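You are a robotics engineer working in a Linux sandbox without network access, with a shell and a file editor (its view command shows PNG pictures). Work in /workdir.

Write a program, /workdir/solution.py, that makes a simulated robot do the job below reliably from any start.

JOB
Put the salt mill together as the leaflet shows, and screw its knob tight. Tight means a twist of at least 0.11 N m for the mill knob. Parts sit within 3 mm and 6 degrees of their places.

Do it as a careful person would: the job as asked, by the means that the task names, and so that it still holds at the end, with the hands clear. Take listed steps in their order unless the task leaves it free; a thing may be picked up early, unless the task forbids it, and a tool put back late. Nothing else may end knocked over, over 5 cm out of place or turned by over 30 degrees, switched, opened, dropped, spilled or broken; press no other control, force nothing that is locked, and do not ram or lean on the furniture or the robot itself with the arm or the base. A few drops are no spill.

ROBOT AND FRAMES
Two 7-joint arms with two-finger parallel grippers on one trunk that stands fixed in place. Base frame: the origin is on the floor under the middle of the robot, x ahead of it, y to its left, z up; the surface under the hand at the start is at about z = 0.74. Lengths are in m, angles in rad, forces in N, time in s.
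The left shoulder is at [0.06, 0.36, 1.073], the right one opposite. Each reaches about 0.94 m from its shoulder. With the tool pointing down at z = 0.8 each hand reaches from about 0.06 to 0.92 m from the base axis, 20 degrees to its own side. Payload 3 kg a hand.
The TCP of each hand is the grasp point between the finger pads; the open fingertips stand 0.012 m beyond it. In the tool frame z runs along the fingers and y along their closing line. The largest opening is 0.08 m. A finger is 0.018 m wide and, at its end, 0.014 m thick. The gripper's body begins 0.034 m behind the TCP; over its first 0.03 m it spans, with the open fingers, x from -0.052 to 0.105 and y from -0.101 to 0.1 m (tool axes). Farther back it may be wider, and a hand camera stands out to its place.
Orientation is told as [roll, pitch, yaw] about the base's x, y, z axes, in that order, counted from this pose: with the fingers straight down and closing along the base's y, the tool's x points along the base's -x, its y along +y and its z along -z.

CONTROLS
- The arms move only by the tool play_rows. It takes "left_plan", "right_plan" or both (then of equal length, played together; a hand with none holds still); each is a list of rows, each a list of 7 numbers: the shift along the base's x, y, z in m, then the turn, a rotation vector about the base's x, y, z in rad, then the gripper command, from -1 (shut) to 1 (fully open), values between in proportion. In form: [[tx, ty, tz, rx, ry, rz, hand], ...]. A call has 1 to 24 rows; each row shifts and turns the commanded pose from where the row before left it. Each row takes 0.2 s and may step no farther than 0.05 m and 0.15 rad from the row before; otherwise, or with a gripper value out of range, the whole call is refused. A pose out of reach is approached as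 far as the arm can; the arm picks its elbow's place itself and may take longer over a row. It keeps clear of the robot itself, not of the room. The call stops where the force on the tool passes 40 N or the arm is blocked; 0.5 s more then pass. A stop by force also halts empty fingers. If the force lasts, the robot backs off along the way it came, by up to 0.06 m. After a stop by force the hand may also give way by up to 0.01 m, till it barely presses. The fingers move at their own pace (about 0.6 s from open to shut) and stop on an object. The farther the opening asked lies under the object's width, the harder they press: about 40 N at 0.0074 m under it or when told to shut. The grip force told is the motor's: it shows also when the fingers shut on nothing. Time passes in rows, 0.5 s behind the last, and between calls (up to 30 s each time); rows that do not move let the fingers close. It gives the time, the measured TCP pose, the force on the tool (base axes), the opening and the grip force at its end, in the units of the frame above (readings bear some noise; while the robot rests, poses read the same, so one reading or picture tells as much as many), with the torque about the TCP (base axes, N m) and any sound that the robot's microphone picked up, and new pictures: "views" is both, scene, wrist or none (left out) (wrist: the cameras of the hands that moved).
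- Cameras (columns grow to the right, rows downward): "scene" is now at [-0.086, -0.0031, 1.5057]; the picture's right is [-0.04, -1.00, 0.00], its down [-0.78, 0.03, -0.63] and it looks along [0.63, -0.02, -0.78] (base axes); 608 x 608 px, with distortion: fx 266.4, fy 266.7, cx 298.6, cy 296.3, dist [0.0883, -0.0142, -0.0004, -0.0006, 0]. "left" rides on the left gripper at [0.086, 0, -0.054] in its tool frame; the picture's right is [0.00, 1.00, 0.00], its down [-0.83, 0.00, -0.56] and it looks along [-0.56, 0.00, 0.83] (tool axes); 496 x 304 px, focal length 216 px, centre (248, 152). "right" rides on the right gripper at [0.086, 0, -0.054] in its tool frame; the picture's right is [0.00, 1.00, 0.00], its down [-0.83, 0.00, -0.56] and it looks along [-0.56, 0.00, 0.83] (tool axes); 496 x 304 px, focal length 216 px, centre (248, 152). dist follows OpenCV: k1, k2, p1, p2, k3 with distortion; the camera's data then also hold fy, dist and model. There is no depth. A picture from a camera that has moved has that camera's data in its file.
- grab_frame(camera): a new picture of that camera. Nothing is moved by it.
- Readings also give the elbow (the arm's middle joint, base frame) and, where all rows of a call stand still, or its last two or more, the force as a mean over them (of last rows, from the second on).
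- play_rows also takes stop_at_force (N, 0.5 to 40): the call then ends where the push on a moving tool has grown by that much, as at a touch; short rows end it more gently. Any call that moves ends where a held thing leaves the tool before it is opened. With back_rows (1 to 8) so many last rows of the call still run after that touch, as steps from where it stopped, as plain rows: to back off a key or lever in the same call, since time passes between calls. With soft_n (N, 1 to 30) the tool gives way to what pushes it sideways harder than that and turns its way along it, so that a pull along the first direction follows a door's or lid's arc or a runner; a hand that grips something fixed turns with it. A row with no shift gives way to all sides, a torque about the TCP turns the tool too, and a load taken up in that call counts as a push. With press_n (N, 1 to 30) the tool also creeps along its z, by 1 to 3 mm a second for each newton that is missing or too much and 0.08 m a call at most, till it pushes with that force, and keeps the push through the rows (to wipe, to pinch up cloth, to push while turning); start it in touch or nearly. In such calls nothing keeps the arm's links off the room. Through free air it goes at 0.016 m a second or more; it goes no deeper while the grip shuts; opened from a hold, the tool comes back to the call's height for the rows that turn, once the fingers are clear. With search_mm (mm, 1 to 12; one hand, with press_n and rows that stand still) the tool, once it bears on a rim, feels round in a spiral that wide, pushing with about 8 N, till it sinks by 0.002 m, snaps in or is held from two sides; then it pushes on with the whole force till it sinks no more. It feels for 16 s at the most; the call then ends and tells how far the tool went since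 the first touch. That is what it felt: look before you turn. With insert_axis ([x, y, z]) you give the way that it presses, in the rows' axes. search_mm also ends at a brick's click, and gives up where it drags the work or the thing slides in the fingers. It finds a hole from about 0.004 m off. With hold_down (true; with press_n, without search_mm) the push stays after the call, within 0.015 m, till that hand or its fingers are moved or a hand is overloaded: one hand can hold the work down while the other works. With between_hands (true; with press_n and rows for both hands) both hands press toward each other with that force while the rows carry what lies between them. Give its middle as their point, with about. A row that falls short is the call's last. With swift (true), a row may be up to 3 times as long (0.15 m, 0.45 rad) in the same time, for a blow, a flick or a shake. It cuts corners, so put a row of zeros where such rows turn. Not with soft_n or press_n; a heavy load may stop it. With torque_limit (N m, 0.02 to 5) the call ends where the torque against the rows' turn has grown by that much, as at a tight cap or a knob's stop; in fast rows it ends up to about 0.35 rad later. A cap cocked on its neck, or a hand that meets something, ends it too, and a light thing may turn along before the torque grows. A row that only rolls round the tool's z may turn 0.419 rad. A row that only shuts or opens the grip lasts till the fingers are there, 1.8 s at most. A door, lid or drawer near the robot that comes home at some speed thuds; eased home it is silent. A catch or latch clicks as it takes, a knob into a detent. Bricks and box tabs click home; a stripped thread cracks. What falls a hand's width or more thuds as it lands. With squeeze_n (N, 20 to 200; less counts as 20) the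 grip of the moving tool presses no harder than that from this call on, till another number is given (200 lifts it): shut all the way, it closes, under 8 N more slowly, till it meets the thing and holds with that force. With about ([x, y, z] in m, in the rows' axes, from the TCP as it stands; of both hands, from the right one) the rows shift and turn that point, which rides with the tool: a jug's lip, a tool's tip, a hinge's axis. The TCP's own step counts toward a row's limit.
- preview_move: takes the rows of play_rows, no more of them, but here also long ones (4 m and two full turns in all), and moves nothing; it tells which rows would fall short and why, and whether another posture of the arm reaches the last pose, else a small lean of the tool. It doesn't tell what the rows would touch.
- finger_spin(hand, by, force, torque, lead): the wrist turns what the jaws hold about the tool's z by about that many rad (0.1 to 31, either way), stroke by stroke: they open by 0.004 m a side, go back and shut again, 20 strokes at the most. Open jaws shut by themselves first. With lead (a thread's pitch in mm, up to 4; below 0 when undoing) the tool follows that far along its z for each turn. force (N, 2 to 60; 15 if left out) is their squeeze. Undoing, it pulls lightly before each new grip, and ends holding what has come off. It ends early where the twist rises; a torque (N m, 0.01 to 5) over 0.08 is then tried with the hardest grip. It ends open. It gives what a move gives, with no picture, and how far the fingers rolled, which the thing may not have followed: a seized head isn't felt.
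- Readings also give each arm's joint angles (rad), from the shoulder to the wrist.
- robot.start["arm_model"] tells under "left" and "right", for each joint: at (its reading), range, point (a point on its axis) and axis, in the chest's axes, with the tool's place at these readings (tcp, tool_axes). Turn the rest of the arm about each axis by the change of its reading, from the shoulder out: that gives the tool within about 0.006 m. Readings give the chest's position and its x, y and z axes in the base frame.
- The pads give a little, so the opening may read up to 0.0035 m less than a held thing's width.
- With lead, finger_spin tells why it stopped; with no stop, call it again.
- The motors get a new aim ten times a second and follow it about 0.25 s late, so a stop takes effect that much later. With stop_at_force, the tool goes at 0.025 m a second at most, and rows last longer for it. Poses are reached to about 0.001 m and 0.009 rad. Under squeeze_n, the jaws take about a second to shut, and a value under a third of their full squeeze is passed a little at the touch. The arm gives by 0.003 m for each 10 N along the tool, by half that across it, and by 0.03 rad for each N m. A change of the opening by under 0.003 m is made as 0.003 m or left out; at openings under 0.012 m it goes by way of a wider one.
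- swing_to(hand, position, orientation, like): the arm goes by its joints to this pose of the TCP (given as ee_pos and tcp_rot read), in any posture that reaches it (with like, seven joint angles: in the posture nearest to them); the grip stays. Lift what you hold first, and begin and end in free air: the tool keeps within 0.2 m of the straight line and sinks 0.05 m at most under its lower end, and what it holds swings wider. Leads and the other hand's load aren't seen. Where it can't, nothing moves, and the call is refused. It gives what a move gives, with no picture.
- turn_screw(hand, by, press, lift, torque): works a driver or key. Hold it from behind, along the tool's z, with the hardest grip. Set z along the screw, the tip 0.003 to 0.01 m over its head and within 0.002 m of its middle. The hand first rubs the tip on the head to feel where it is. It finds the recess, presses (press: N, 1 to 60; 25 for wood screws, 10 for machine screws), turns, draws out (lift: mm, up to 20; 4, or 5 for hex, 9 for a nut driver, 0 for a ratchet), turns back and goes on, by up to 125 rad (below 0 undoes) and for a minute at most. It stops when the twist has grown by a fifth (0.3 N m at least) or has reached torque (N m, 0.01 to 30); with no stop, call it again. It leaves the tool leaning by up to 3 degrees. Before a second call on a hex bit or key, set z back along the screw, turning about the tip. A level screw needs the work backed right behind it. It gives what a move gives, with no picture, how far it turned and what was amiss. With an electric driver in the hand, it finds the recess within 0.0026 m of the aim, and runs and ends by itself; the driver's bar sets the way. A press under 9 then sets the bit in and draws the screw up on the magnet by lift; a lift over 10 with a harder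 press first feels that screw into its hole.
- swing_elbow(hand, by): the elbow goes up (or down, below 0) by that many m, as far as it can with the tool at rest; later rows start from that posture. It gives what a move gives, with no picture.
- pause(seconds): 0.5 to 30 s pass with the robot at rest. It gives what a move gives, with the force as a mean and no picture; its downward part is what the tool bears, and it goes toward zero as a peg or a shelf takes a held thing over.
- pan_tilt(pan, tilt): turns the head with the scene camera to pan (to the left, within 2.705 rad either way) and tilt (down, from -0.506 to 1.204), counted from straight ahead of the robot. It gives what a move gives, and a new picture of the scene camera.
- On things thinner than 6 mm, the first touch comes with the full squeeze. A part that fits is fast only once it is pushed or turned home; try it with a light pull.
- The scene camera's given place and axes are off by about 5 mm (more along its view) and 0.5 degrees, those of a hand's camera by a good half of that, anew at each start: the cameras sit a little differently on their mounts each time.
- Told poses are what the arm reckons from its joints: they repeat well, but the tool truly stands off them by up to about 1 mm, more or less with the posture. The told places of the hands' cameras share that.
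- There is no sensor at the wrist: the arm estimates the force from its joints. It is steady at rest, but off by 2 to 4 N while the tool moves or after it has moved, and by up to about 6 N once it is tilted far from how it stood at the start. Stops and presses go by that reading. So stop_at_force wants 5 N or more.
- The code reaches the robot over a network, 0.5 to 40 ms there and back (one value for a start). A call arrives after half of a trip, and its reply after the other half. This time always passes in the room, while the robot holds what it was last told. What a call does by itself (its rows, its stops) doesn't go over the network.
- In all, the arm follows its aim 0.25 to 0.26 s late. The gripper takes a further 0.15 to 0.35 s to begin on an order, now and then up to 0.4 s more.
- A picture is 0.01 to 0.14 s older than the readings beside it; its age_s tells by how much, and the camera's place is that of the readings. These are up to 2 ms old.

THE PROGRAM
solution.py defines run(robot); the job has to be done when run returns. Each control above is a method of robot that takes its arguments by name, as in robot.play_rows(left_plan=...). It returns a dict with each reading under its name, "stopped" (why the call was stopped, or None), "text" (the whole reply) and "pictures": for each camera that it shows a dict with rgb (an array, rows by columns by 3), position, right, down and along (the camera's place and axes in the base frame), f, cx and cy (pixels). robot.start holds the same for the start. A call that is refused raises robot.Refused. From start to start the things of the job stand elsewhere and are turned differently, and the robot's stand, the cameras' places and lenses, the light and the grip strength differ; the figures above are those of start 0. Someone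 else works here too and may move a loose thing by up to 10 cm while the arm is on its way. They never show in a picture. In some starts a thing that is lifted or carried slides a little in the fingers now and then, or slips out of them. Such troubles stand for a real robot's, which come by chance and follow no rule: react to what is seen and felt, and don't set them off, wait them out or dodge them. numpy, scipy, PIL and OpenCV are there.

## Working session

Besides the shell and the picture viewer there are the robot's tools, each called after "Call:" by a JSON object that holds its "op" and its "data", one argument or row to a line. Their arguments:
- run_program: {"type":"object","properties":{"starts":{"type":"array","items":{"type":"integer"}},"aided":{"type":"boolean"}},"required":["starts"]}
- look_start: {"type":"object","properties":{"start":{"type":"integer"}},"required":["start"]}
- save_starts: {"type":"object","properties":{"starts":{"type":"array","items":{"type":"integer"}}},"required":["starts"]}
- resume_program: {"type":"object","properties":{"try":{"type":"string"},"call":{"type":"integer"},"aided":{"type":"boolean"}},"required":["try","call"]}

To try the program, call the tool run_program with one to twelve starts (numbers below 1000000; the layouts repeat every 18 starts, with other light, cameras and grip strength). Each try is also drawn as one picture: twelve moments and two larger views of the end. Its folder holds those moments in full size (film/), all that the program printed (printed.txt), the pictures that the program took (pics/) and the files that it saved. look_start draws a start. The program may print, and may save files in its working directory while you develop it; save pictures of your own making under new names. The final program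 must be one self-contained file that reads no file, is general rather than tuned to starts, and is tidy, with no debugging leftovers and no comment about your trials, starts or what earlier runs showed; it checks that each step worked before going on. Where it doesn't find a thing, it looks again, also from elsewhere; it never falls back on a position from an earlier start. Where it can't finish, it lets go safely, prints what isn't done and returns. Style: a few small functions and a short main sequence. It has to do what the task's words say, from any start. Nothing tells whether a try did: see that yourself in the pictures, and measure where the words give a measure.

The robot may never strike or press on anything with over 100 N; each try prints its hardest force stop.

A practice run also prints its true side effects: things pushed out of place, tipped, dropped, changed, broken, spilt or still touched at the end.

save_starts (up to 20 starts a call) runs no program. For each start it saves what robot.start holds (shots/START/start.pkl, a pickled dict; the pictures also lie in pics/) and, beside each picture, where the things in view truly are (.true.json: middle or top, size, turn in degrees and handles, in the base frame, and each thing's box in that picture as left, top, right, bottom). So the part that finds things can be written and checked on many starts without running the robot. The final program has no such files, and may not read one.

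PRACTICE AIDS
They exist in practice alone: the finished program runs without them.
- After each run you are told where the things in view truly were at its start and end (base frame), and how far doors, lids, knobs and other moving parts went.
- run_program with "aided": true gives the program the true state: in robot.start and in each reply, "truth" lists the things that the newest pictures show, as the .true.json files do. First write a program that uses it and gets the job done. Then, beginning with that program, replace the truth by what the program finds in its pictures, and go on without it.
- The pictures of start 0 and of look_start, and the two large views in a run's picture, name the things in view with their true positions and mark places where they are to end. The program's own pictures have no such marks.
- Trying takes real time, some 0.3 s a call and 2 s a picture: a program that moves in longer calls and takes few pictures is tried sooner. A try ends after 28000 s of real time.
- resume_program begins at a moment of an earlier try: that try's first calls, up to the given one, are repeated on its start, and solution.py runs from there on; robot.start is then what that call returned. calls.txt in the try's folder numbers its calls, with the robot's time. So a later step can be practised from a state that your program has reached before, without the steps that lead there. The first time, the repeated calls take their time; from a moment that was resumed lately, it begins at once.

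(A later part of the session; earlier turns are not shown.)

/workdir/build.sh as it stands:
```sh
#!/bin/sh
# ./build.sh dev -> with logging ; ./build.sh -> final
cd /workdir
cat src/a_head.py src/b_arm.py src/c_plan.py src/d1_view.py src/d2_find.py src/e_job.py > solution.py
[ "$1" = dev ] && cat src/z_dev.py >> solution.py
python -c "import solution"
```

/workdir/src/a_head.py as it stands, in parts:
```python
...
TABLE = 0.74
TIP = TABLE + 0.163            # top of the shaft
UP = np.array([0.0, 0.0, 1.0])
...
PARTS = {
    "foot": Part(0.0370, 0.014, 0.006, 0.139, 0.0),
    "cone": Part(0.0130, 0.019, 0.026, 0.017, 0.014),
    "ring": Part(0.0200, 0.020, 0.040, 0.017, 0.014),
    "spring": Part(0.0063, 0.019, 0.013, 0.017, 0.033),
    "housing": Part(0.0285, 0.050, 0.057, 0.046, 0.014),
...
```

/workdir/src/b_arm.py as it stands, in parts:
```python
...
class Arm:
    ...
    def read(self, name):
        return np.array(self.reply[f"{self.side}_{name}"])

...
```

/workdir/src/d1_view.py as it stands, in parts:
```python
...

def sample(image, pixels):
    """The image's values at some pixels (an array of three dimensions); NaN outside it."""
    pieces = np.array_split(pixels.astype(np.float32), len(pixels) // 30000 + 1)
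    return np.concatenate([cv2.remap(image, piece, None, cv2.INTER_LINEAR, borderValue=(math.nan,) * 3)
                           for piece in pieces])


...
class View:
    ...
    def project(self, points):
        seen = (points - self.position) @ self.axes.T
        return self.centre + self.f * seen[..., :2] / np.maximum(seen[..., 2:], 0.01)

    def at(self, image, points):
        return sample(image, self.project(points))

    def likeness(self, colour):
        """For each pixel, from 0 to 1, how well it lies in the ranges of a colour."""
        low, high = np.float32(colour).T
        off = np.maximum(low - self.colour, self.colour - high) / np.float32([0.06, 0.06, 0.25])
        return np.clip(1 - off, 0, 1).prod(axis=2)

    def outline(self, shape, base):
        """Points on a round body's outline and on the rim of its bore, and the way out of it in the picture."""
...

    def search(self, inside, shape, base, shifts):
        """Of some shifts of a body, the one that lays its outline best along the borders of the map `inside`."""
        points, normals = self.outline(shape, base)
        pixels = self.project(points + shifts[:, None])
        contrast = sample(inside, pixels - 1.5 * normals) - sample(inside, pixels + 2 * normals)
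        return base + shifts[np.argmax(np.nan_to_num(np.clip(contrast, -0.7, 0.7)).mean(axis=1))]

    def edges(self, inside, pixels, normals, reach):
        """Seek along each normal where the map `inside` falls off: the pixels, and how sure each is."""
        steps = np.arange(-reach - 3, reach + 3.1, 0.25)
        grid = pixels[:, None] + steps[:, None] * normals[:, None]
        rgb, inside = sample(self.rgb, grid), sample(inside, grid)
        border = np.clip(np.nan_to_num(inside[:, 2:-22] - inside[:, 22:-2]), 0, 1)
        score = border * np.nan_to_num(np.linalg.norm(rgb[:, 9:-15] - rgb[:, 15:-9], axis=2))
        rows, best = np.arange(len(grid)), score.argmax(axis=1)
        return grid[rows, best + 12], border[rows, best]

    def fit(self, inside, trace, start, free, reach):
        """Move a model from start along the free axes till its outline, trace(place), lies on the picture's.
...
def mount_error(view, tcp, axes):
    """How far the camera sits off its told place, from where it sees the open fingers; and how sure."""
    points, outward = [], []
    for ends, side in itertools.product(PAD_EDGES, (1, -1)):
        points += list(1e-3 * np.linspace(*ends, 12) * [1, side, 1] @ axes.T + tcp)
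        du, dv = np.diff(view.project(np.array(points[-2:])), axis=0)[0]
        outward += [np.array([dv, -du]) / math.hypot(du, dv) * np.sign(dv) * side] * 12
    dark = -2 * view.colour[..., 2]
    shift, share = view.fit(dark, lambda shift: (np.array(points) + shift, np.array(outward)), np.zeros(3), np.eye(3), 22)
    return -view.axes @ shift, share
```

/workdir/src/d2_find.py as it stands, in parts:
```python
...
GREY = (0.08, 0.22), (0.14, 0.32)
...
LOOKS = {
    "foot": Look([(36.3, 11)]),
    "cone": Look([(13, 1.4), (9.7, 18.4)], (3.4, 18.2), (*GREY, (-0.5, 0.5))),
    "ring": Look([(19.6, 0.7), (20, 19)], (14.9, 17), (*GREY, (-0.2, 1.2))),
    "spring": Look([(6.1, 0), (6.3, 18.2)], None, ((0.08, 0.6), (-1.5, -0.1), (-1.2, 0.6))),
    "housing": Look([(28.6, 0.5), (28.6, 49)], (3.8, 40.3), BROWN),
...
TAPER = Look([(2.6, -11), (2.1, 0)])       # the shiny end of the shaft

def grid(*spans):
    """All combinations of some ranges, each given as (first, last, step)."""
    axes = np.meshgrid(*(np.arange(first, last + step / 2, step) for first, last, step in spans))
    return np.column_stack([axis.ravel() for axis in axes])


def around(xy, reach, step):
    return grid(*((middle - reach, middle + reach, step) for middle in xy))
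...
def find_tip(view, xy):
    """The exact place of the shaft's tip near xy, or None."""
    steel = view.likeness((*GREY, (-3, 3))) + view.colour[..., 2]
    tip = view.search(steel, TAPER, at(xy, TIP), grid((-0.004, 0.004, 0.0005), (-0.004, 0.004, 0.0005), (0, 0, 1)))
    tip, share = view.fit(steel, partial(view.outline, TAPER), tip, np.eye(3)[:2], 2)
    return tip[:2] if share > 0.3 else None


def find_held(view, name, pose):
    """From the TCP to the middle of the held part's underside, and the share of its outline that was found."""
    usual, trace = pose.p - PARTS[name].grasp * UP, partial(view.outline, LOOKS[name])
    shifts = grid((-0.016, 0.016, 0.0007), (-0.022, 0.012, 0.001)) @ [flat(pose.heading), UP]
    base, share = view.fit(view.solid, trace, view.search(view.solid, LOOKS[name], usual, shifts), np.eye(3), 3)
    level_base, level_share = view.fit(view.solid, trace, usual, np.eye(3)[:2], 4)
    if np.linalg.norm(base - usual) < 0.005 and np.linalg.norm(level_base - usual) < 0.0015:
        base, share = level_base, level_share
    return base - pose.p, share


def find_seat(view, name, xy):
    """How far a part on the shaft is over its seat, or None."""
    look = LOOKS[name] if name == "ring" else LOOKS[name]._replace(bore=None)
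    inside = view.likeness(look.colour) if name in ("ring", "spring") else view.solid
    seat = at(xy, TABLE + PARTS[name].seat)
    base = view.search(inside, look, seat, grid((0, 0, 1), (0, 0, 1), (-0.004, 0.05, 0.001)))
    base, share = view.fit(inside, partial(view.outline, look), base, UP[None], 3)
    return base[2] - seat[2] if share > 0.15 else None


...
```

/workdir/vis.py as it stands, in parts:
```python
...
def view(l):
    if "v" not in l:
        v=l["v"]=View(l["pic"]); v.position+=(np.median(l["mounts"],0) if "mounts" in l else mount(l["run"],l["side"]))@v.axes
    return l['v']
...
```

```bash
cd /workdir && cat src/e_job.py src/z_dev.py; cat t_m.py vis.py data.py vlog.py
```

```text
# ---------------------------------------------------------------- looking

# Where the hands look down from, as (x, y towards the arm's own side); the second round only if something is missed.
LOOKOUTS = [(0.6, 0.27), (0.6, 0.0)], [(0.5, 0.42), (0.66, 0.14), (0.5, -0.1)]


def survey(bench):
    """Find the table's edge, the leaflet, the mill and every loose part."""
    views, profiles = [], bench.profiles()
    for lookouts in LOOKOUTS:
        for arm, (x, y) in itertools.product(bench.arms, lookouts):
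            call_up(bench, arm, Pose(np.array([x, y * arm.sign - 0.09, 1.1]), math.pi + arm.sign * math.pi / 2, 0.6))
            arm.jaws(0.08)
            views.append(arm.look())
        bench.card, bench.front = find_card(views), find_front(views)
        table = grid((bench.front, 1.0, 0.0025), (-0.68, 0.55, 0.0025))
        found = find_parts(views, profiles, dict.fromkeys(profiles, table))
        bench.places.update({name: sighting.xy for name, sighting in found.items()})
        missing = [name for name in profiles if name not in found] + ["leaflet"] * (bench.card is None)
        if not missing:
            return
    raise Trouble(f"not seen standing on the table: {', '.join(missing)}")


def sight(bench, arm, name):
    """Find a part anew, and note where those near it are now. Returns how far it is from where it was believed."""
    view, believed = arm.look(), bench.places[name]
    profiles = {other: profile for other, profile in bench.profiles().items() if other != arm.load}
    found = find_parts([view], profiles, {other: around(bench.places[other], 0.12, 0.002) for other in profiles})
    exact = refine(view, profiles[name], found[name].xy) if name in found else None
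    if exact is None:
        raise Trouble(f"the {name} isn't where it was")
    bench.places.update({other: sighting.xy for other, sighting in found.items() if sighting.score > 0.8})
    bench.places[name] = exact
    return math.dist(exact, believed)


# ---------------------------------------------------------------- picking up and putting down

def opening(name):
    return min(0.08, PARTS[name].width + 0.026)


def approach(bench, name, leans):
    """Bring a hand close over a loose part that is seen to stand still. Returns the stance to grasp it."""
    part = PARTS[name]
    low, hover = TABLE + part.grasp, TABLE + max(part.height, part.grasp + 0.02) + 0.025
    for _ in range(4):
        arm, pose = bench.stance(bench.arms, bench.places[name], leans, [(0, CLEAR, 0), (0, low, 0)], opening(name), [name])
        call_up(bench, arm, pose)
        arm.jaws(opening(name))
        for z in (CLEAR, hover, hover):
            arm.move(pose._replace(p=at(bench.places[name], z)))
            moved = sight(bench, arm, name)
            grasp = pose._replace(p=at(bench.places[name], low))
            way = bench.follow(arm, [level(grasp, z), grasp], arm.read("joint angles"), opening(name), [name])
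            if moved > 0.015 or way.gap < 0.002:
                break
            if z == hover and moved < 0.004 and arm.settle(level(grasp, hover)):
                return Stance(arm, grasp)
    raise Trouble(f"the {name} can't be got at")


def pick(bench, name, leans):
    """Lift a loose part. Returns the arm that holds it."""
    arm, grasp = approach(bench, name, leans)
    if not (arm.lower(grasp) and arm.settle(grasp)):
        raise Trouble(f"the fingers meet something on the way down to the {name}")
    arm.jaws(0, squeeze_n=25)
    arm.wait()
    arm.load = name
    if arm.holds():
        arm.rise()
    if not arm.holds():
        raise Trouble(f"the {name} isn't in the jaws")
    return arm


def let_go(arm):
    arm.jaws(arm.width + 0.016)
    arm.load = None
    arm.rise()


def put_aside(bench, arm):
    """Stand the held part on a free place in front of the robot."""
    name = arm.load
    place, low = bench.free_place(name), TABLE + PARTS[name].grasp
    _, pose = bench.stance([arm], place, [arm.pose.lean], [(0, CLEAR, 0), (0, low, 0)], opening(name), [name])
    travel(bench, arm, pose)
    arm.move(level(pose, low + 0.035))
    arm.lower(level(pose, low - 0.0005))
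    if not arm.holds():
        raise Trouble(f"the {name} slipped out")
    let_go(arm)
    bench.places[name] = place


def fetch(bench, name, lean):
    """Pick a part up at the lean that fitting it takes, by way of a free place if it stands badly for that."""
    arm = pick(bench, name, [lean, LEAN, 0.4, 0.0])
    if abs(arm.pose.lean - lean) > 0.05:
        put_aside(bench, arm)
        arm = pick(bench, name, [lean])
    return arm


# ---------------------------------------------------------------- the steps of the job

STEEP = math.radians(68)       # leaning so, the hand gets all the way down beside the shaft
LEVEL = math.radians(82)
BACK = 0.125                   # from so far back the hand's camera sees the whole mill


def make_room(bench):
    """Bring the foot to where both hands can work round it."""
    if bench.room(bench.places["foot"], "foot") < 0.10:
        put_aside(bench, pick(bench, "foot", [0.0, 0.35, LEAN]))


def come_to_mill(bench, arms, lean, way, opening):
    """Bring a hand to where it sees the mill and has room for a way there. Returns its stance over the shaft."""
    for _ in range(3):
        skip = ["foot"] + [arm.load for arm in arms]
        arm, pose = bench.stance(arms, bench.places["foot"], [lean], [(-BACK, CLEAR, 0), *way], opening, skip)
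        call_up(bench, arm, pose)
        if sight(bench, arm, "foot") < 0.015:
            return Stance(arm, pose._replace(p=at(bench.places["foot"], CLEAR)))
    raise Trouble("the mill doesn't stand still")


def aim(bench, arm, pose):
    """Look at the held part and at the shaft's tip from both sides.
    Returns the pose that sets the part's underside on the middle of the tip."""
    offset, _ = find_held(arm.look(), arm.load, arm.pose)
    over = level(pose, TIP + 0.018 + max(-offset[2], PARTS[arm.load].grasp))
    tips, offsets = [], []
    for ahead, left in ((-0.045, 0.06), (-0.045, -0.06), (-0.07, -0.04), (-0.07, 0.04)):
        if not arm.move(shifted(over, ahead, left)) or not arm.holds():
            raise Trouble(f"the {arm.load} slipped out or met something")
        view = arm.look()
        tips += [tip for tip in [find_tip(view, bench.places["foot"])] if tip is not None]
        offsets += [offset for offset, share in [find_held(view, arm.load, arm.pose)] if share > 0.2]
        pairs = [pair for pair in itertools.combinations(tips, 2) if math.dist(*pair) < 0.002]
        if pairs and offsets:
            bench.places["foot"] = np.mean(pairs[0], axis=0)
            return pose._replace(p=at(bench.places["foot"], TIP) - offsets[-1])
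    raise Trouble(f"the shaft's tip or the {arm.load} in the jaws isn't made out")


def thread(bench, arm, pose, depth):
    """Lower the held part over the shaft till its underside is depth below the tip, or as far as the hand can go."""
    for nudge in (0.0, 0.0, 0.0012, -0.0012):
        on_tip = shifted(aim(bench, arm, pose), nudge)
        low = max(LOWEST, on_tip.p[2] - depth)
        arm.move(level(on_tip, on_tip.p[2] + 0.018))
        arm.settle(level(on_tip, on_tip.p[2] + 0.006))
        arm.lower(level(on_tip, max(LOWEST, low - 0.002)))
        if arm.pose.p[2] < low + 0.0025 or (not arm.holds() and arm.pose.p[2] < on_tip.p[2] - 0.005):
            return
        arm.move(level(on_tip, on_tip.p[2] + 0.018), step=0.02)
        arm.move(shifted(level(pose, CLEAR), -0.07))
    raise Trouble(f"the {arm.load} doesn't go on the shaft")


def eye_height(name):
    return TABLE + PARTS[name].seat + PARTS[name].height + 0.085


def put_on(bench, name):
    """Put one part on the shaft."""
    part, arm = PARTS[name], fetch(bench, name, LEAN)
    low = max(LOWEST, TABLE + part.seat + part.grasp)
    way = [(-BACK, eye_height(name), 0), (0, TIP + part.grasp, 0), (0, low, 0)]
    thread(bench, arm, come_to_mill(bench, [arm], LEAN, way, opening(name)).pose, TIP - TABLE - part.seat)
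    let_go(arm)
    del bench.places[name]
    bench.built.append(name)


def check_seat(bench, name):
    """See that a part has gone down the shaft to its seat."""
    arm, pose = bench.latest
    if bench.failed and bench.failed[-1] is bench.latest:
        arm, pose = come_to_mill(bench, bench.arms, LEAN, [(-BACK, eye_height(name), 0)], 0.08)
    pose = shifted(pose._replace(p=at(bench.places["foot"], CLEAR)), -BACK)
    arm.move(pose, level(pose, eye_height(name)))
    over = find_seat(arm.look(), name, bench.places["foot"])
    if over is None or over > 0.007:
        raise Trouble(f"the {name} isn't seen on its seat")


def centre_cone(bench):
    """Feel that the cone is down on the square, turning it till it is, and leave it in the middle of its play."""
    over, on = TABLE + 0.047, TABLE + 0.04
    way = [(0, CLEAR, 0), (0, on, 0), (0, on, 0.3)]
    arm, pose = come_to_mill(bench, bench.arms, STEEP, way, 0.04)
    arm.jaws(0.04)
    arm.move(pose, level(pose, over + 0.03))
    for _ in range(8):
        arm.settle(level(pose, over))
        arm.jaws(0.013, squeeze_n=20)
        if arm.width < 0.015:
            break
        arm.move(level(pose, over)._replace(heading=pose.heading + 0.3), turn=0.05)
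        arm.jaws(0.035)
    else:
        raise Trouble("the cone doesn't go down on its square")
    arm.jaws(0.035)
    arm.settle(level(pose, on))
    arm.jaws(0, squeeze_n=20)
    if not 0.016 < arm.width < 0.028:
        raise Trouble("the cone isn't felt on the shaft")
    arm.move(level(pose, on)._replace(heading=pose.heading + 0.3), turn=0.05)
    arm.settle(level(pose, on)._replace(heading=pose.heading + 0.18))
    let_go(arm)


def steady(bench, arm):
    """Hold the mill by its housing and press it on the table."""
    z = TABLE + 0.052
    arm.jaws(0.08)
    _, pose = come_to_mill(bench, [arm], LEVEL, [(-0.09, z, 0), (0, z, 0)], 0.08)
    grip = shifted(level(pose, z), -0.002)
    if not (arm.move(shifted(grip, -0.09), shifted(grip, -0.04)) and arm.lower(grip)):
        raise Trouble("the fingers meet something on the way to the housing")
    arm.jaws(0, squeeze_n=40)
    arm.wait()
    if abs(arm.width - PARTS["housing"].width) > 0.004:
        raise Trouble("the housing isn't in the jaws")
    arm.play([[0.0] * 6 + [arm.grip]] * 10, press_n=15, insert_axis=[0, 0, -1], hold_down=True)


def set_knob(bench):
    """With the mill held by one hand, set the knob on the end of the shaft with the other."""
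    arm = fetch(bench, "knob", 0.0)
    steady(bench, bench.other(arm))
    way = [(0, CLEAR, 0), (0, TIP, -1.0), (0, TIP, 1.0)]
    _, pose = bench.stance([arm], bench.places["foot"], [0.0], way, 0.04, ["foot", "knob"])
    travel(bench, arm, pose)
    thread(bench, arm, pose, 0.005)
    return arm


def screw_knob(bench):
    """Set the knob on, spin it down till the twist is well over the one asked for, and snug it."""
    arm = set_knob(bench)
    rolled = 0.0
    for _ in range(8):
        arm.reply = arm.robot.finger_spin(hand=arm.side, by=31, force=15, torque=0.2, lead=1)
        arm.load = None
        rolled += abs(arm.reply["fingers rolled"])
        if arm.width < PARTS["knob"].width:
            raise Trouble("the knob has left the shaft")
        if "twist" in arm.reply["text"] and rolled > 5.5 * 2 * math.pi:
            break
    else:
        raise Trouble("the knob doesn't get tight")
    arm.jaws(0, squeeze_n=30)
    arm.move(arm.pose._replace(heading=arm.pose.heading - 0.3), turn=0.05)
    let_go(arm)


# ---------------------------------------------------------------- the job

def withdraw(bench):
    """Free both hands: let go of the mill, put down what is carried, and go home."""
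    for arm in sorted(bench.arms, key=lambda arm: arm.pose.lean):
        if not arm.holds():
            arm.load = None
            arm.jaws(0.08 if arm.pose.lean > STEEP + 0.1 else min(0.08, max(arm.width + 0.016, 0.045)))
        if arm.pose.lean > STEEP + 0.1 and arm.pose.p[2] < TIP:
            arm.move(shifted(arm.pose, -0.09))
        travel(bench, arm, arm.home._replace(lean=arm.pose.lean if arm.load else 0.0))
    for arm in bench.arms:
        if arm.load:
            put_aside(bench, arm)


def persist(robot, bench, step):
    """Do a step; after trouble free the hands, look over the table and try it afresh. Returns the last trouble."""
    for attempt in range(5):
        try:
            if attempt:
                withdraw(bench)
                survey(bench)
            return step(bench)
        except (Trouble, robot.Refused) as trouble:
            reason = trouble
            bench.failed += [bench.latest] * (bench.latest is not None)
    return reason


def run(robot):
    bench = Bench(robot)
    steps = {"find the parts": survey, "make room round the foot": make_room}
    for name in list(PARTS)[1:-1]:
        steps[f"put on the {name}"] = partial(put_on, name=name)
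        steps[f"see that the {name} sits"] = centre_cone if name == "cone" else partial(check_seat, name=name)
    steps["screw the knob tight"] = screw_knob
    for index, step in enumerate(steps.values()):
        reason = persist(robot, bench, step)
        if reason:
            print(f"Stopped, as {reason}. Not done: {'; '.join(list(steps)[index:])}.")
            break
    try:
        withdraw(bench)
    except (Trouble, robot.Refused) as trouble:
        print(f"The hands aren't home, as {trouble}.")


# ---- development only
import pickle, builtins, time, traceback
NAMES={'mill foot':'foot','grinding cone':'cone','grinding ring':'ring','mill spring':'spring','mill housing':'housing','clear barrel':'barrel','barrel plate':'plate','mill head':'head','mill knob':'knob','salt mill leaflet':'card'}
TRUTH={}; LOG=[]; STACK=[]; CLOCK=[0]
def note(*a,loud=False):
    t=f'{CLOCK[0]:.0f}s '+' '.join(map(str,a)).replace('np.float64',''); open('notes.txt','a').write(t+'\n')
    if loud: builtins.print(t[:230])
class Spy:
    def __init__(s,r): s.r=r; s.start=r.start; s.Refused=r.Refused; s.arm={}
    def __getattr__(s,k):
        def call(**kw):
            o=getattr(s.r,k)(**kw); CLOCK[0]=o.get('clock',CLOCK[0]); seen=[]
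            for x in o.get('truth') or []:
                if x['name'] in NAMES: TRUTH[NAMES[x['name']]]=x; seen.append(NAMES[x['name']])
            ex=[l for l in o['text'].split('\n') if not l.startswith(('left','right','chest','head p','clock'))]
            if k=='grab_frame':
                a=s.arm[kw['camera']]
                LOG.append(dict(tag=STACK[-1][0] if STACK else '',name=a.load or next((x[1] for x in STACK[::-1] if x[1]),''),side=a.side,pic=o['pictures'][a.side],truth=dict(TRUTH),seen=seen,tcp=a.pose.p,axes=a.axes,width=a.width,heading=a.pose.heading,lean=a.pose.lean,clock=CLOCK[0],mounts=a.mounts))
            elif ex: note('   ',k,[e[:150] for e in ex],loud=any(w in ' '.join(ex) for w in ('thud','left the','crack','blocked','short','40')) and k!='finger_spin')
            return o
        return call
def _fmt(v):
    if isinstance(v,Pose): return f'({v.p.round(4)} h{math.degrees(v.heading):.0f} l{math.degrees(v.lean):.0f})'
    if isinstance(v,Arm): return f'{v.side} {_fmt(v.pose)} w{v.width:.4f}'
    if isinstance(v,np.ndarray): return str(v.round(4))
    if isinstance(v,dict): return '{'+', '.join(f'{k}:{_fmt(x)}' for k,x in v.items())+'}'
    if isinstance(v,tuple): return '('+', '.join(map(_fmt,v))+')'
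    if isinstance(v,(float,np.floating)): return f'{v:.4f}'
    return str(v)
def _wrap(name):
    f=globals()[name]
    def g(*a,**k):
        n=k.get('name') or next((x for x in a if isinstance(x,str)),''); arm=next((x for x in a if isinstance(x,Arm)),None)
        push=not name.startswith(('find','refine'))
        if push: STACK.append((name,n))
        try:
            r=f(*a,**k); t=TRUTH.get(n or (arm and arm.load) or 'foot')
            if name!='find_parts' or len(a[0])>1: note(' '*len(STACK),f'[{len(LOG)-1}]',name,n,'->',_fmt(r),_fmt(arm) if arm else '',f"| {t['centre'][:2]} z{t['foot_top_z'][0]} t{t['tilt']} y{t['yaw']}" if t else '')
            if name=='sight' and r>0.012: note('MOVED',n,round(r,3),loud=True)
            return r
        except Exception as e:
            if not getattr(e,'told',0): e.told=1; note(f'[{len(LOG)-1}] TROUBLE in',[s for s in STACK],repr(e),loud=True)
            raise
        finally:
            if push: STACK.pop()
    globals()[name]=g
for _n in 'survey sight approach pick put_aside come_to_mill aim thread put_on check_seat centre_cone steady set_knob screw_knob withdraw find_parts find_tip find_held find_seat find_card find_front'.split(): _wrap(_n)
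_run=run; _Bench=Bench
def Bench(robot):
    b=_Bench(robot); robot.arm.update({a.side:a for a in b.arms}); return b
def run(robot):
    try: _run(Spy(robot))
    except Exception: builtins.print(traceback.format_exc())
    finally: pickle.dump(LOG,open('log.pkl','wb')); builtins.print('end',round(CLOCK[0]),'s',len(LOG),'pictures')
from vis import *
import pickle
A=[]
for s in range(18):
    st=pickle.load(open(f'shots/{s}/start.pkl','rb'))
    for side in ('left','right'):
        axes=Rotation.from_euler("xyz", st[side+"_tcp_rot"]).as_matrix() @ np.diag([-1.0, 1.0, -1.0])
        m,sh=mount_error(View(st['pictures'][side]),np.array(st[side+'_ee_pos']),axes); A.append([*m*1e3,sh])
        r=[r for r in RUNS if r.endswith(f'start{s}')]
        if r: print(s,side,(1e3*(m-mount(r[0],side))).round(2),round(sh,2))
A=np.array(A); print(A.mean(0).round(2),A.std(0).round(2),A.min(0).round(2),A.max(0).round(2))
k=A[:,3].argmin(); s,side=k//2,('left','right')[k%2]; print(s,side,A[k])
st=pickle.load(open(f'shots/{s}/start.pkl','rb')); v=View(st['pictures'][side]); axes=Rotation.from_euler("xyz", st[side+"_tcp_rot"]).as_matrix() @ np.diag([-1.0, 1.0, -1.0])
mount_error(v,np.array(st[side+'_ee_pos']),axes)
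tile('v/a.png',[crop(v,st['pictures'][side]['rgb'],(248+sg*120,245),70,4,[(v.dbg[0],(255,0,0)),(v.dbg[1],(0,255,255))]) for sg in (1,-1)],2)
import os
exec(''.join(open('/workdir/src/'+f).read() for f in ['a_head.py','b_arm.py','c_plan.py','d1_view.py']+(['d2_find.py'] if os.path.exists('/workdir/src/d2_find.py') else [])))
from data import *
_m={}
def mount(r,side):
    if (r,side) not in _m:
        res=[mount_error(View(l["pic"]),l['tcp'],l['axes'])[0] for l in run(r) if l['side']==side and l['tag']=='survey']
        _m[r,side]=np.mean(res,0)
    return _m[r,side]
def view(l):
    if "v" not in l:
        v=l["v"]=View(l["pic"]); v.position+=(np.median(l["mounts"],0) if "mounts" in l else mount(l["run"],l["side"]))@v.axes
    return l['v']
def base(l,n):
    t=l['truth'][n]; return np.array([*t['centre'][:2],t['foot_top_z'][0]])
def crop(v,rgb,c,half,sc,pts=(),gain=1.0):
    M=np.array([[-sc,0,half*sc+c[0]*sc],[0,-sc,half*sc+c[1]*sc]])
    im=cv2.warpAffine(rgb,M,(int(2*half*sc),)*2,flags=cv2.INTER_CUBIC)
    im=np.clip(255*(im/255.*gain)**0.8,0,255).astype(np.uint8)
    for P,col in pts:
        for p in np.atleast_2d(P): cv2.circle(im,tuple(np.round((M[:,:2]@p+M[:,2])*16).astype(int)),12,col,-1,cv2.LINE_AA,4)
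    return im
import pickle,glob,numpy as np,cv2,re
_c={}
def run(r):
    if r not in _c: _c[r]=pickle.load(open(f'runs/{r}/log.pkl','rb'))
    return _c[r]
RUNS=[p.split('/')[1] for p in sorted(glob.glob('runs/*/log.pkl')) if int(p.split('/')[1][:3])>=15]
def entries(tag=None,name=None,runs=None):
    for r in runs or RUNS:
        for i,l in enumerate(run(r)):
            if (tag is None or l['tag'] in ([tag] if isinstance(tag,str) else tag)) and (name is None or l['name'] in ([name] if isinstance(name,str) else name)):
                l['id']=f"{r[:3]}_{r.split('start')[1]}:{i}"; l['run']=r
                yield l
def tile(name,ims,cols,labels=None):
    H=max(i.shape[0] for i in ims);W=max(i.shape[1] for i in ims); out=[]
    for k,i in enumerate(ims):
        if i.ndim==2: i=cv2.cvtColor(i,cv2.COLOR_GRAY2RGB)
        i=cv2.copyMakeBorder(np.ascontiguousarray(i),0,H-i.shape[0]+2,0,W-i.shape[1]+2,0)
        if labels: cv2.putText(i,str(labels[k]),(2,11),0,0.4,(255,255,0),1)
        out.append(i)
    while len(out)%cols: out.append(np.zeros_like(out[0]))
    cv2.imwrite(name,np.vstack([np.hstack(out[i:i+cols]) for i in range(0,len(out),cols)])[...,::-1])
import pickle,sys,cv2,numpy as np
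L=pickle.load(open(sys.argv[1],'rb')); out=sys.argv[2]; cols=int(sys.argv[3]); sc=float(sys.argv[4]); idx=[int(a) for a in sys.argv[5:]]
ims=[]
for i in idx:
    l=L[i]; im=np.ascontiguousarray(l['pic']['rgb'][::-1,::-1,::-1]) if l['side']!='scene' else np.ascontiguousarray(l['pic']['rgb'][...,::-1])
    im=cv2.resize(im,None,fx=sc,fy=sc,interpolation=cv2.INTER_CUBIC)
    cv2.putText(im,f"{i} {l['tag']}",(3,14),0,0.5,(0,255,255),1); ims.append(im)
H=max(i.shape[0] for i in ims);W=max(i.shape[1] for i in ims)
ims=[cv2.copyMakeBorder(i,0,H-i.shape[0],0,W-i.shape[1],0) for i in ims]
while len(ims)%cols: ims.append(np.zeros_like(ims[0]))
cv2.imwrite(out,np.vstack([np.hstack(ims[i:i+cols]) for i in range(0,len(ims),cols)]))
```

```bash
cd /workdir && sed -i 's/(248+sg\*120,245)/(248.+sg*120,245.)/' t_m.py && python t_m.py 2>&1 | tail -30
```

```text
0 left [-0.19 -0.37 -0.12] 1.0
0 right [-0.49 -0.04  0.16] 1.0
1 left [ 0.23 -0.09  0.06] 1.0
1 right [ 0.36 -0.13  0.32] 1.0
3 left [ 0.11 -0.01 -0.38] 1.0
3 right [-0.06  0.15 -0.4 ] 1.0
4 left [ 0.   -0.2  -0.03] 1.0
4 right [0.05 0.56 0.08] 1.0
5 left [ 0.26 -0.16 -0.37] 1.0
5 right [-0.03  0.18  0.1 ] 1.0
6 left [ 0.31 -0.06  0.  ] 1.0
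6 right [-0.11  0.25 -0.32] 1.0
7 left [ 0.39 -0.11  0.21] 1.0
7 right [ 0.37 -0.01 -0.04] 1.0
8 left [ 0.1  -0.15 -0.07] 1.0
8 right [-0.23  0.06  0.02] 1.0
11 left [0.24 0.04 0.05] 1.0
11 right [ 0.03  0.02 -0.39] 1.0
12 left [ 0.22  0.08 -0.08] 1.0
12 right [-0.18  0.49 -0.05] 1.0
13 left [-0.27 -0.18 -0.17] 1.0
13 right [-0.01  0.32 -0.16] 1.0
17 left [-0.32 -0.24  0.28] 1.0
17 right [ 0.1  -0.14  0.1 ] 1.0
[ 0.3  -0.83 -0.44  0.99] [1.68 2.1  2.9  0.07] [-4.17 -9.12 -5.32  0.6 ] [2.96 4.   5.72 1.  ]
14 left [-4.1718514  -9.11970992 -3.5235441   0.60072678]
```

View /workdir/v/a.png

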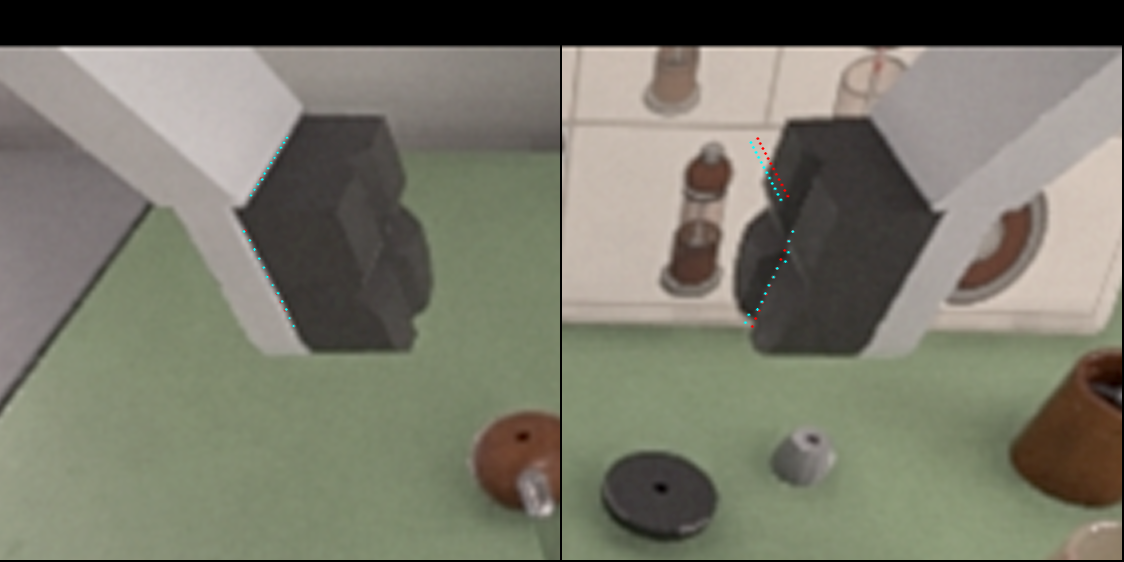

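View /workdir/shots/14/pics/000_left.png

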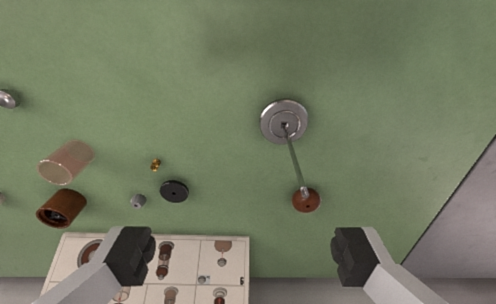

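```bash
cd /workdir && python - <<'E'
import re
p='src/d1_view.py'; s=open(p).read()
s=s.replace('''    def search(self, inside, shape, base, shifts):
        """Of some shifts of a body, the one that lays its outline best along the borders of the map `inside`."""
        points, normals = self.outline(shape, base)
        pixels = self.project(points + shifts[:, None])
        contrast = sample(inside, pixels - 1.5 * normals) - sample(inside, pixels + 2 * normals)
        return base + shifts[''','''    def search(self, inside, trace, start, shifts):
        """Shift a model from start so that its outline, trace(place), lies best along the borders of the map `inside`."""
        points, normals = trace(start)
        pixels = self.project(points + shifts[:, None])
        contrast = sample(inside, pixels - 1.5 * normals) - sample(inside, pixels + 2 * normals)
        return start + shifts[''')
s=s.replace('''    dark = -2 * view.colour[..., 2]
    shift, share = view.fit(dark, lambda shift: (np.array(points) + shift, np.array(outward)), np.zeros(3), np.eye(3), 22)
''','''    dark, trace = -2 * view.colour[..., 2], lambda shift: (np.array(points) + shift, np.array(outward))
    shift = view.search(dark, trace, np.zeros(3), grid(*[(-0.011, 0.011, 0.001)] * 3))
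    shift, share = view.fit(dark, trace, shift, np.eye(3), 4)
''')
s=s.replace('''def sample(image''','''def grid(*spans):
    """All combinations of some ranges, each given as (first, last, step)."""
    axes = np.meshgrid(*(np.arange(first, last + step / 2, step) for first, last, step in spans))
    return np.column_stack([axis.ravel() for axis in axes])


def sample(image''')
s=s.replace('''        grid = pixels[:, None] + steps[:, None] * normals[:, None]
        rgb, inside = sample(self.rgb, grid), sample(inside, grid)''','''        lines = pixels[:, None] + steps[:, None] * normals[:, None]
        rgb, inside = sample(self.rgb, lines), sample(inside, lines)''').replace('np.arange(len(grid)), score','np.arange(len(lines)), score').replace('return grid[rows','return lines[rows')
open(p,'w').write(s)
p='src/d2_find.py'; s=open(p).read()
s=s.replace('''def grid(*spans):
    """All combinations of some ranges, each given as (first, last, step)."""
    axes = np.meshgrid(*(np.arange(first, last + step / 2, step) for first, last, step in spans))
    return np.column_stack([axis.ravel() for axis in axes])


''','')
s=s.replace('''    steel = view.likeness((*GREY, (-3, 3))) + view.colour[..., 2]
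    tip = view.search(steel, TAPER, at(xy, TIP), grid((-0.004, 0.004, 0.0005), (-0.004, 0.004, 0.0005), (0, 0, 1)))
    tip, share = view.fit(steel, partial(view.outline, TAPER), tip, np.eye(3)[:2], 2)''','''    steel, trace = view.likeness((*GREY, (-3, 3))) + view.colour[..., 2], partial(view.outline, TAPER)
    tip = view.search(steel, trace, at(xy, TIP), grid((-0.004, 0.004, 0.0005), (-0.004, 0.004, 0.0005), (0, 0, 1)))
    tip, share = view.fit(steel, trace, tip, np.eye(3)[:2], 2)''')
s=s.replace('view.search(view.solid, LOOKS[name], usual, shifts)','view.search(view.solid, trace, usual, shifts)')
s=s.replace('''    seat = at(xy, TABLE + PARTS[name].seat)
    base = view.search(inside, look, seat, grid((0, 0, 1), (0, 0, 1), (-0.004, 0.05, 0.001)))
    base, share = view.fit(inside, partial(view.outline, look), base, UP[None], 3)''','''    seat, trace = at(xy, TABLE + PARTS[name].seat), partial(view.outline, look)
    base = view.search(inside, trace, seat, grid((0, 0, 1), (0, 0, 1), (-0.004, 0.05, 0.001)))
    base, share = view.fit(inside, trace, base, UP[None], 3)''')
open(p,'w').write(s)
E
time python t_m.py 2>&1 | tail -5; ./build.sh dev
```

```text
13 right [-0.01  0.31 -0.15] 1.0
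17 left [-0.31 -0.26  0.28] 1.0
17 right [ 0.11 -0.13  0.1 ] 1.0
[ 0.49 -0.67 -0.13  1.  ] [1.55 1.63 3.14 0.  ] [-2.5  -3.44 -5.33  1.  ] [2.96 4.03 7.64 1.  ]
0 left [ 2.49321381 -0.31307606 -1.70479624  1.        ]
real	0m6.026s
user	0m5.347s
sys	0m0.947s
```

Call:
{"op": "run_program", "data": {
  "starts": [0],
  "aided": true
}}

```text
start 0: the program ran to its end; ended at 734 s after 442 calls; force stops 0; side effects: none; picture: runs/018_start0/film.png
truly, at the start (base frame, m): mill foot middle [0.678, -0.086, 0.821], turned -164.0 degrees; grinding cone middle [0.579, 0.25, 0.749], turned -19.0 degrees; grinding ring middle [0.587, 0.133, 0.75], turned -85.0 degrees; mill spring middle [0.643, 0.198, 0.749], turned -124.0 degrees; mill housing middle [0.826, -0.351, 0.765], turned -156.0 degrees; clear barrel middle [0.673, 0.087, 0.77], turned 153.0 degrees; barrel plate middle [0.587, -0.179, 0.747], turned 10.0 degrees; mill head middle [0.726, 0.231, 0.753], turned -59.0 degrees; mill knob middle [0.702, -0.253, 0.749], turned -19.0 degrees; salt mill leaflet middle [0.919, -0.015, 0.873], turned -87.0 degrees
truly, at the end (base frame, m): mill foot middle [0.46, -0.002, 0.821], turned -157.0 degrees; grinding ring middle [0.46, -0.002, 0.764], turned -87.0 degrees; mill housing middle [0.46, -0.002, 0.779], turned -163.0 degrees; clear barrel middle [0.46, -0.002, 0.827], turned 148.0 degrees; barrel plate middle [0.46, -0.002, 0.858], turned 0.0 degrees; mill head middle [0.46, -0.002, 0.879], turned -79.0 degrees; mill knob middle [0.46, -0.002, 0.901], turned -64.0 degrees
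76s MOVED cone 0.064
end 734 s 66 pictures
```

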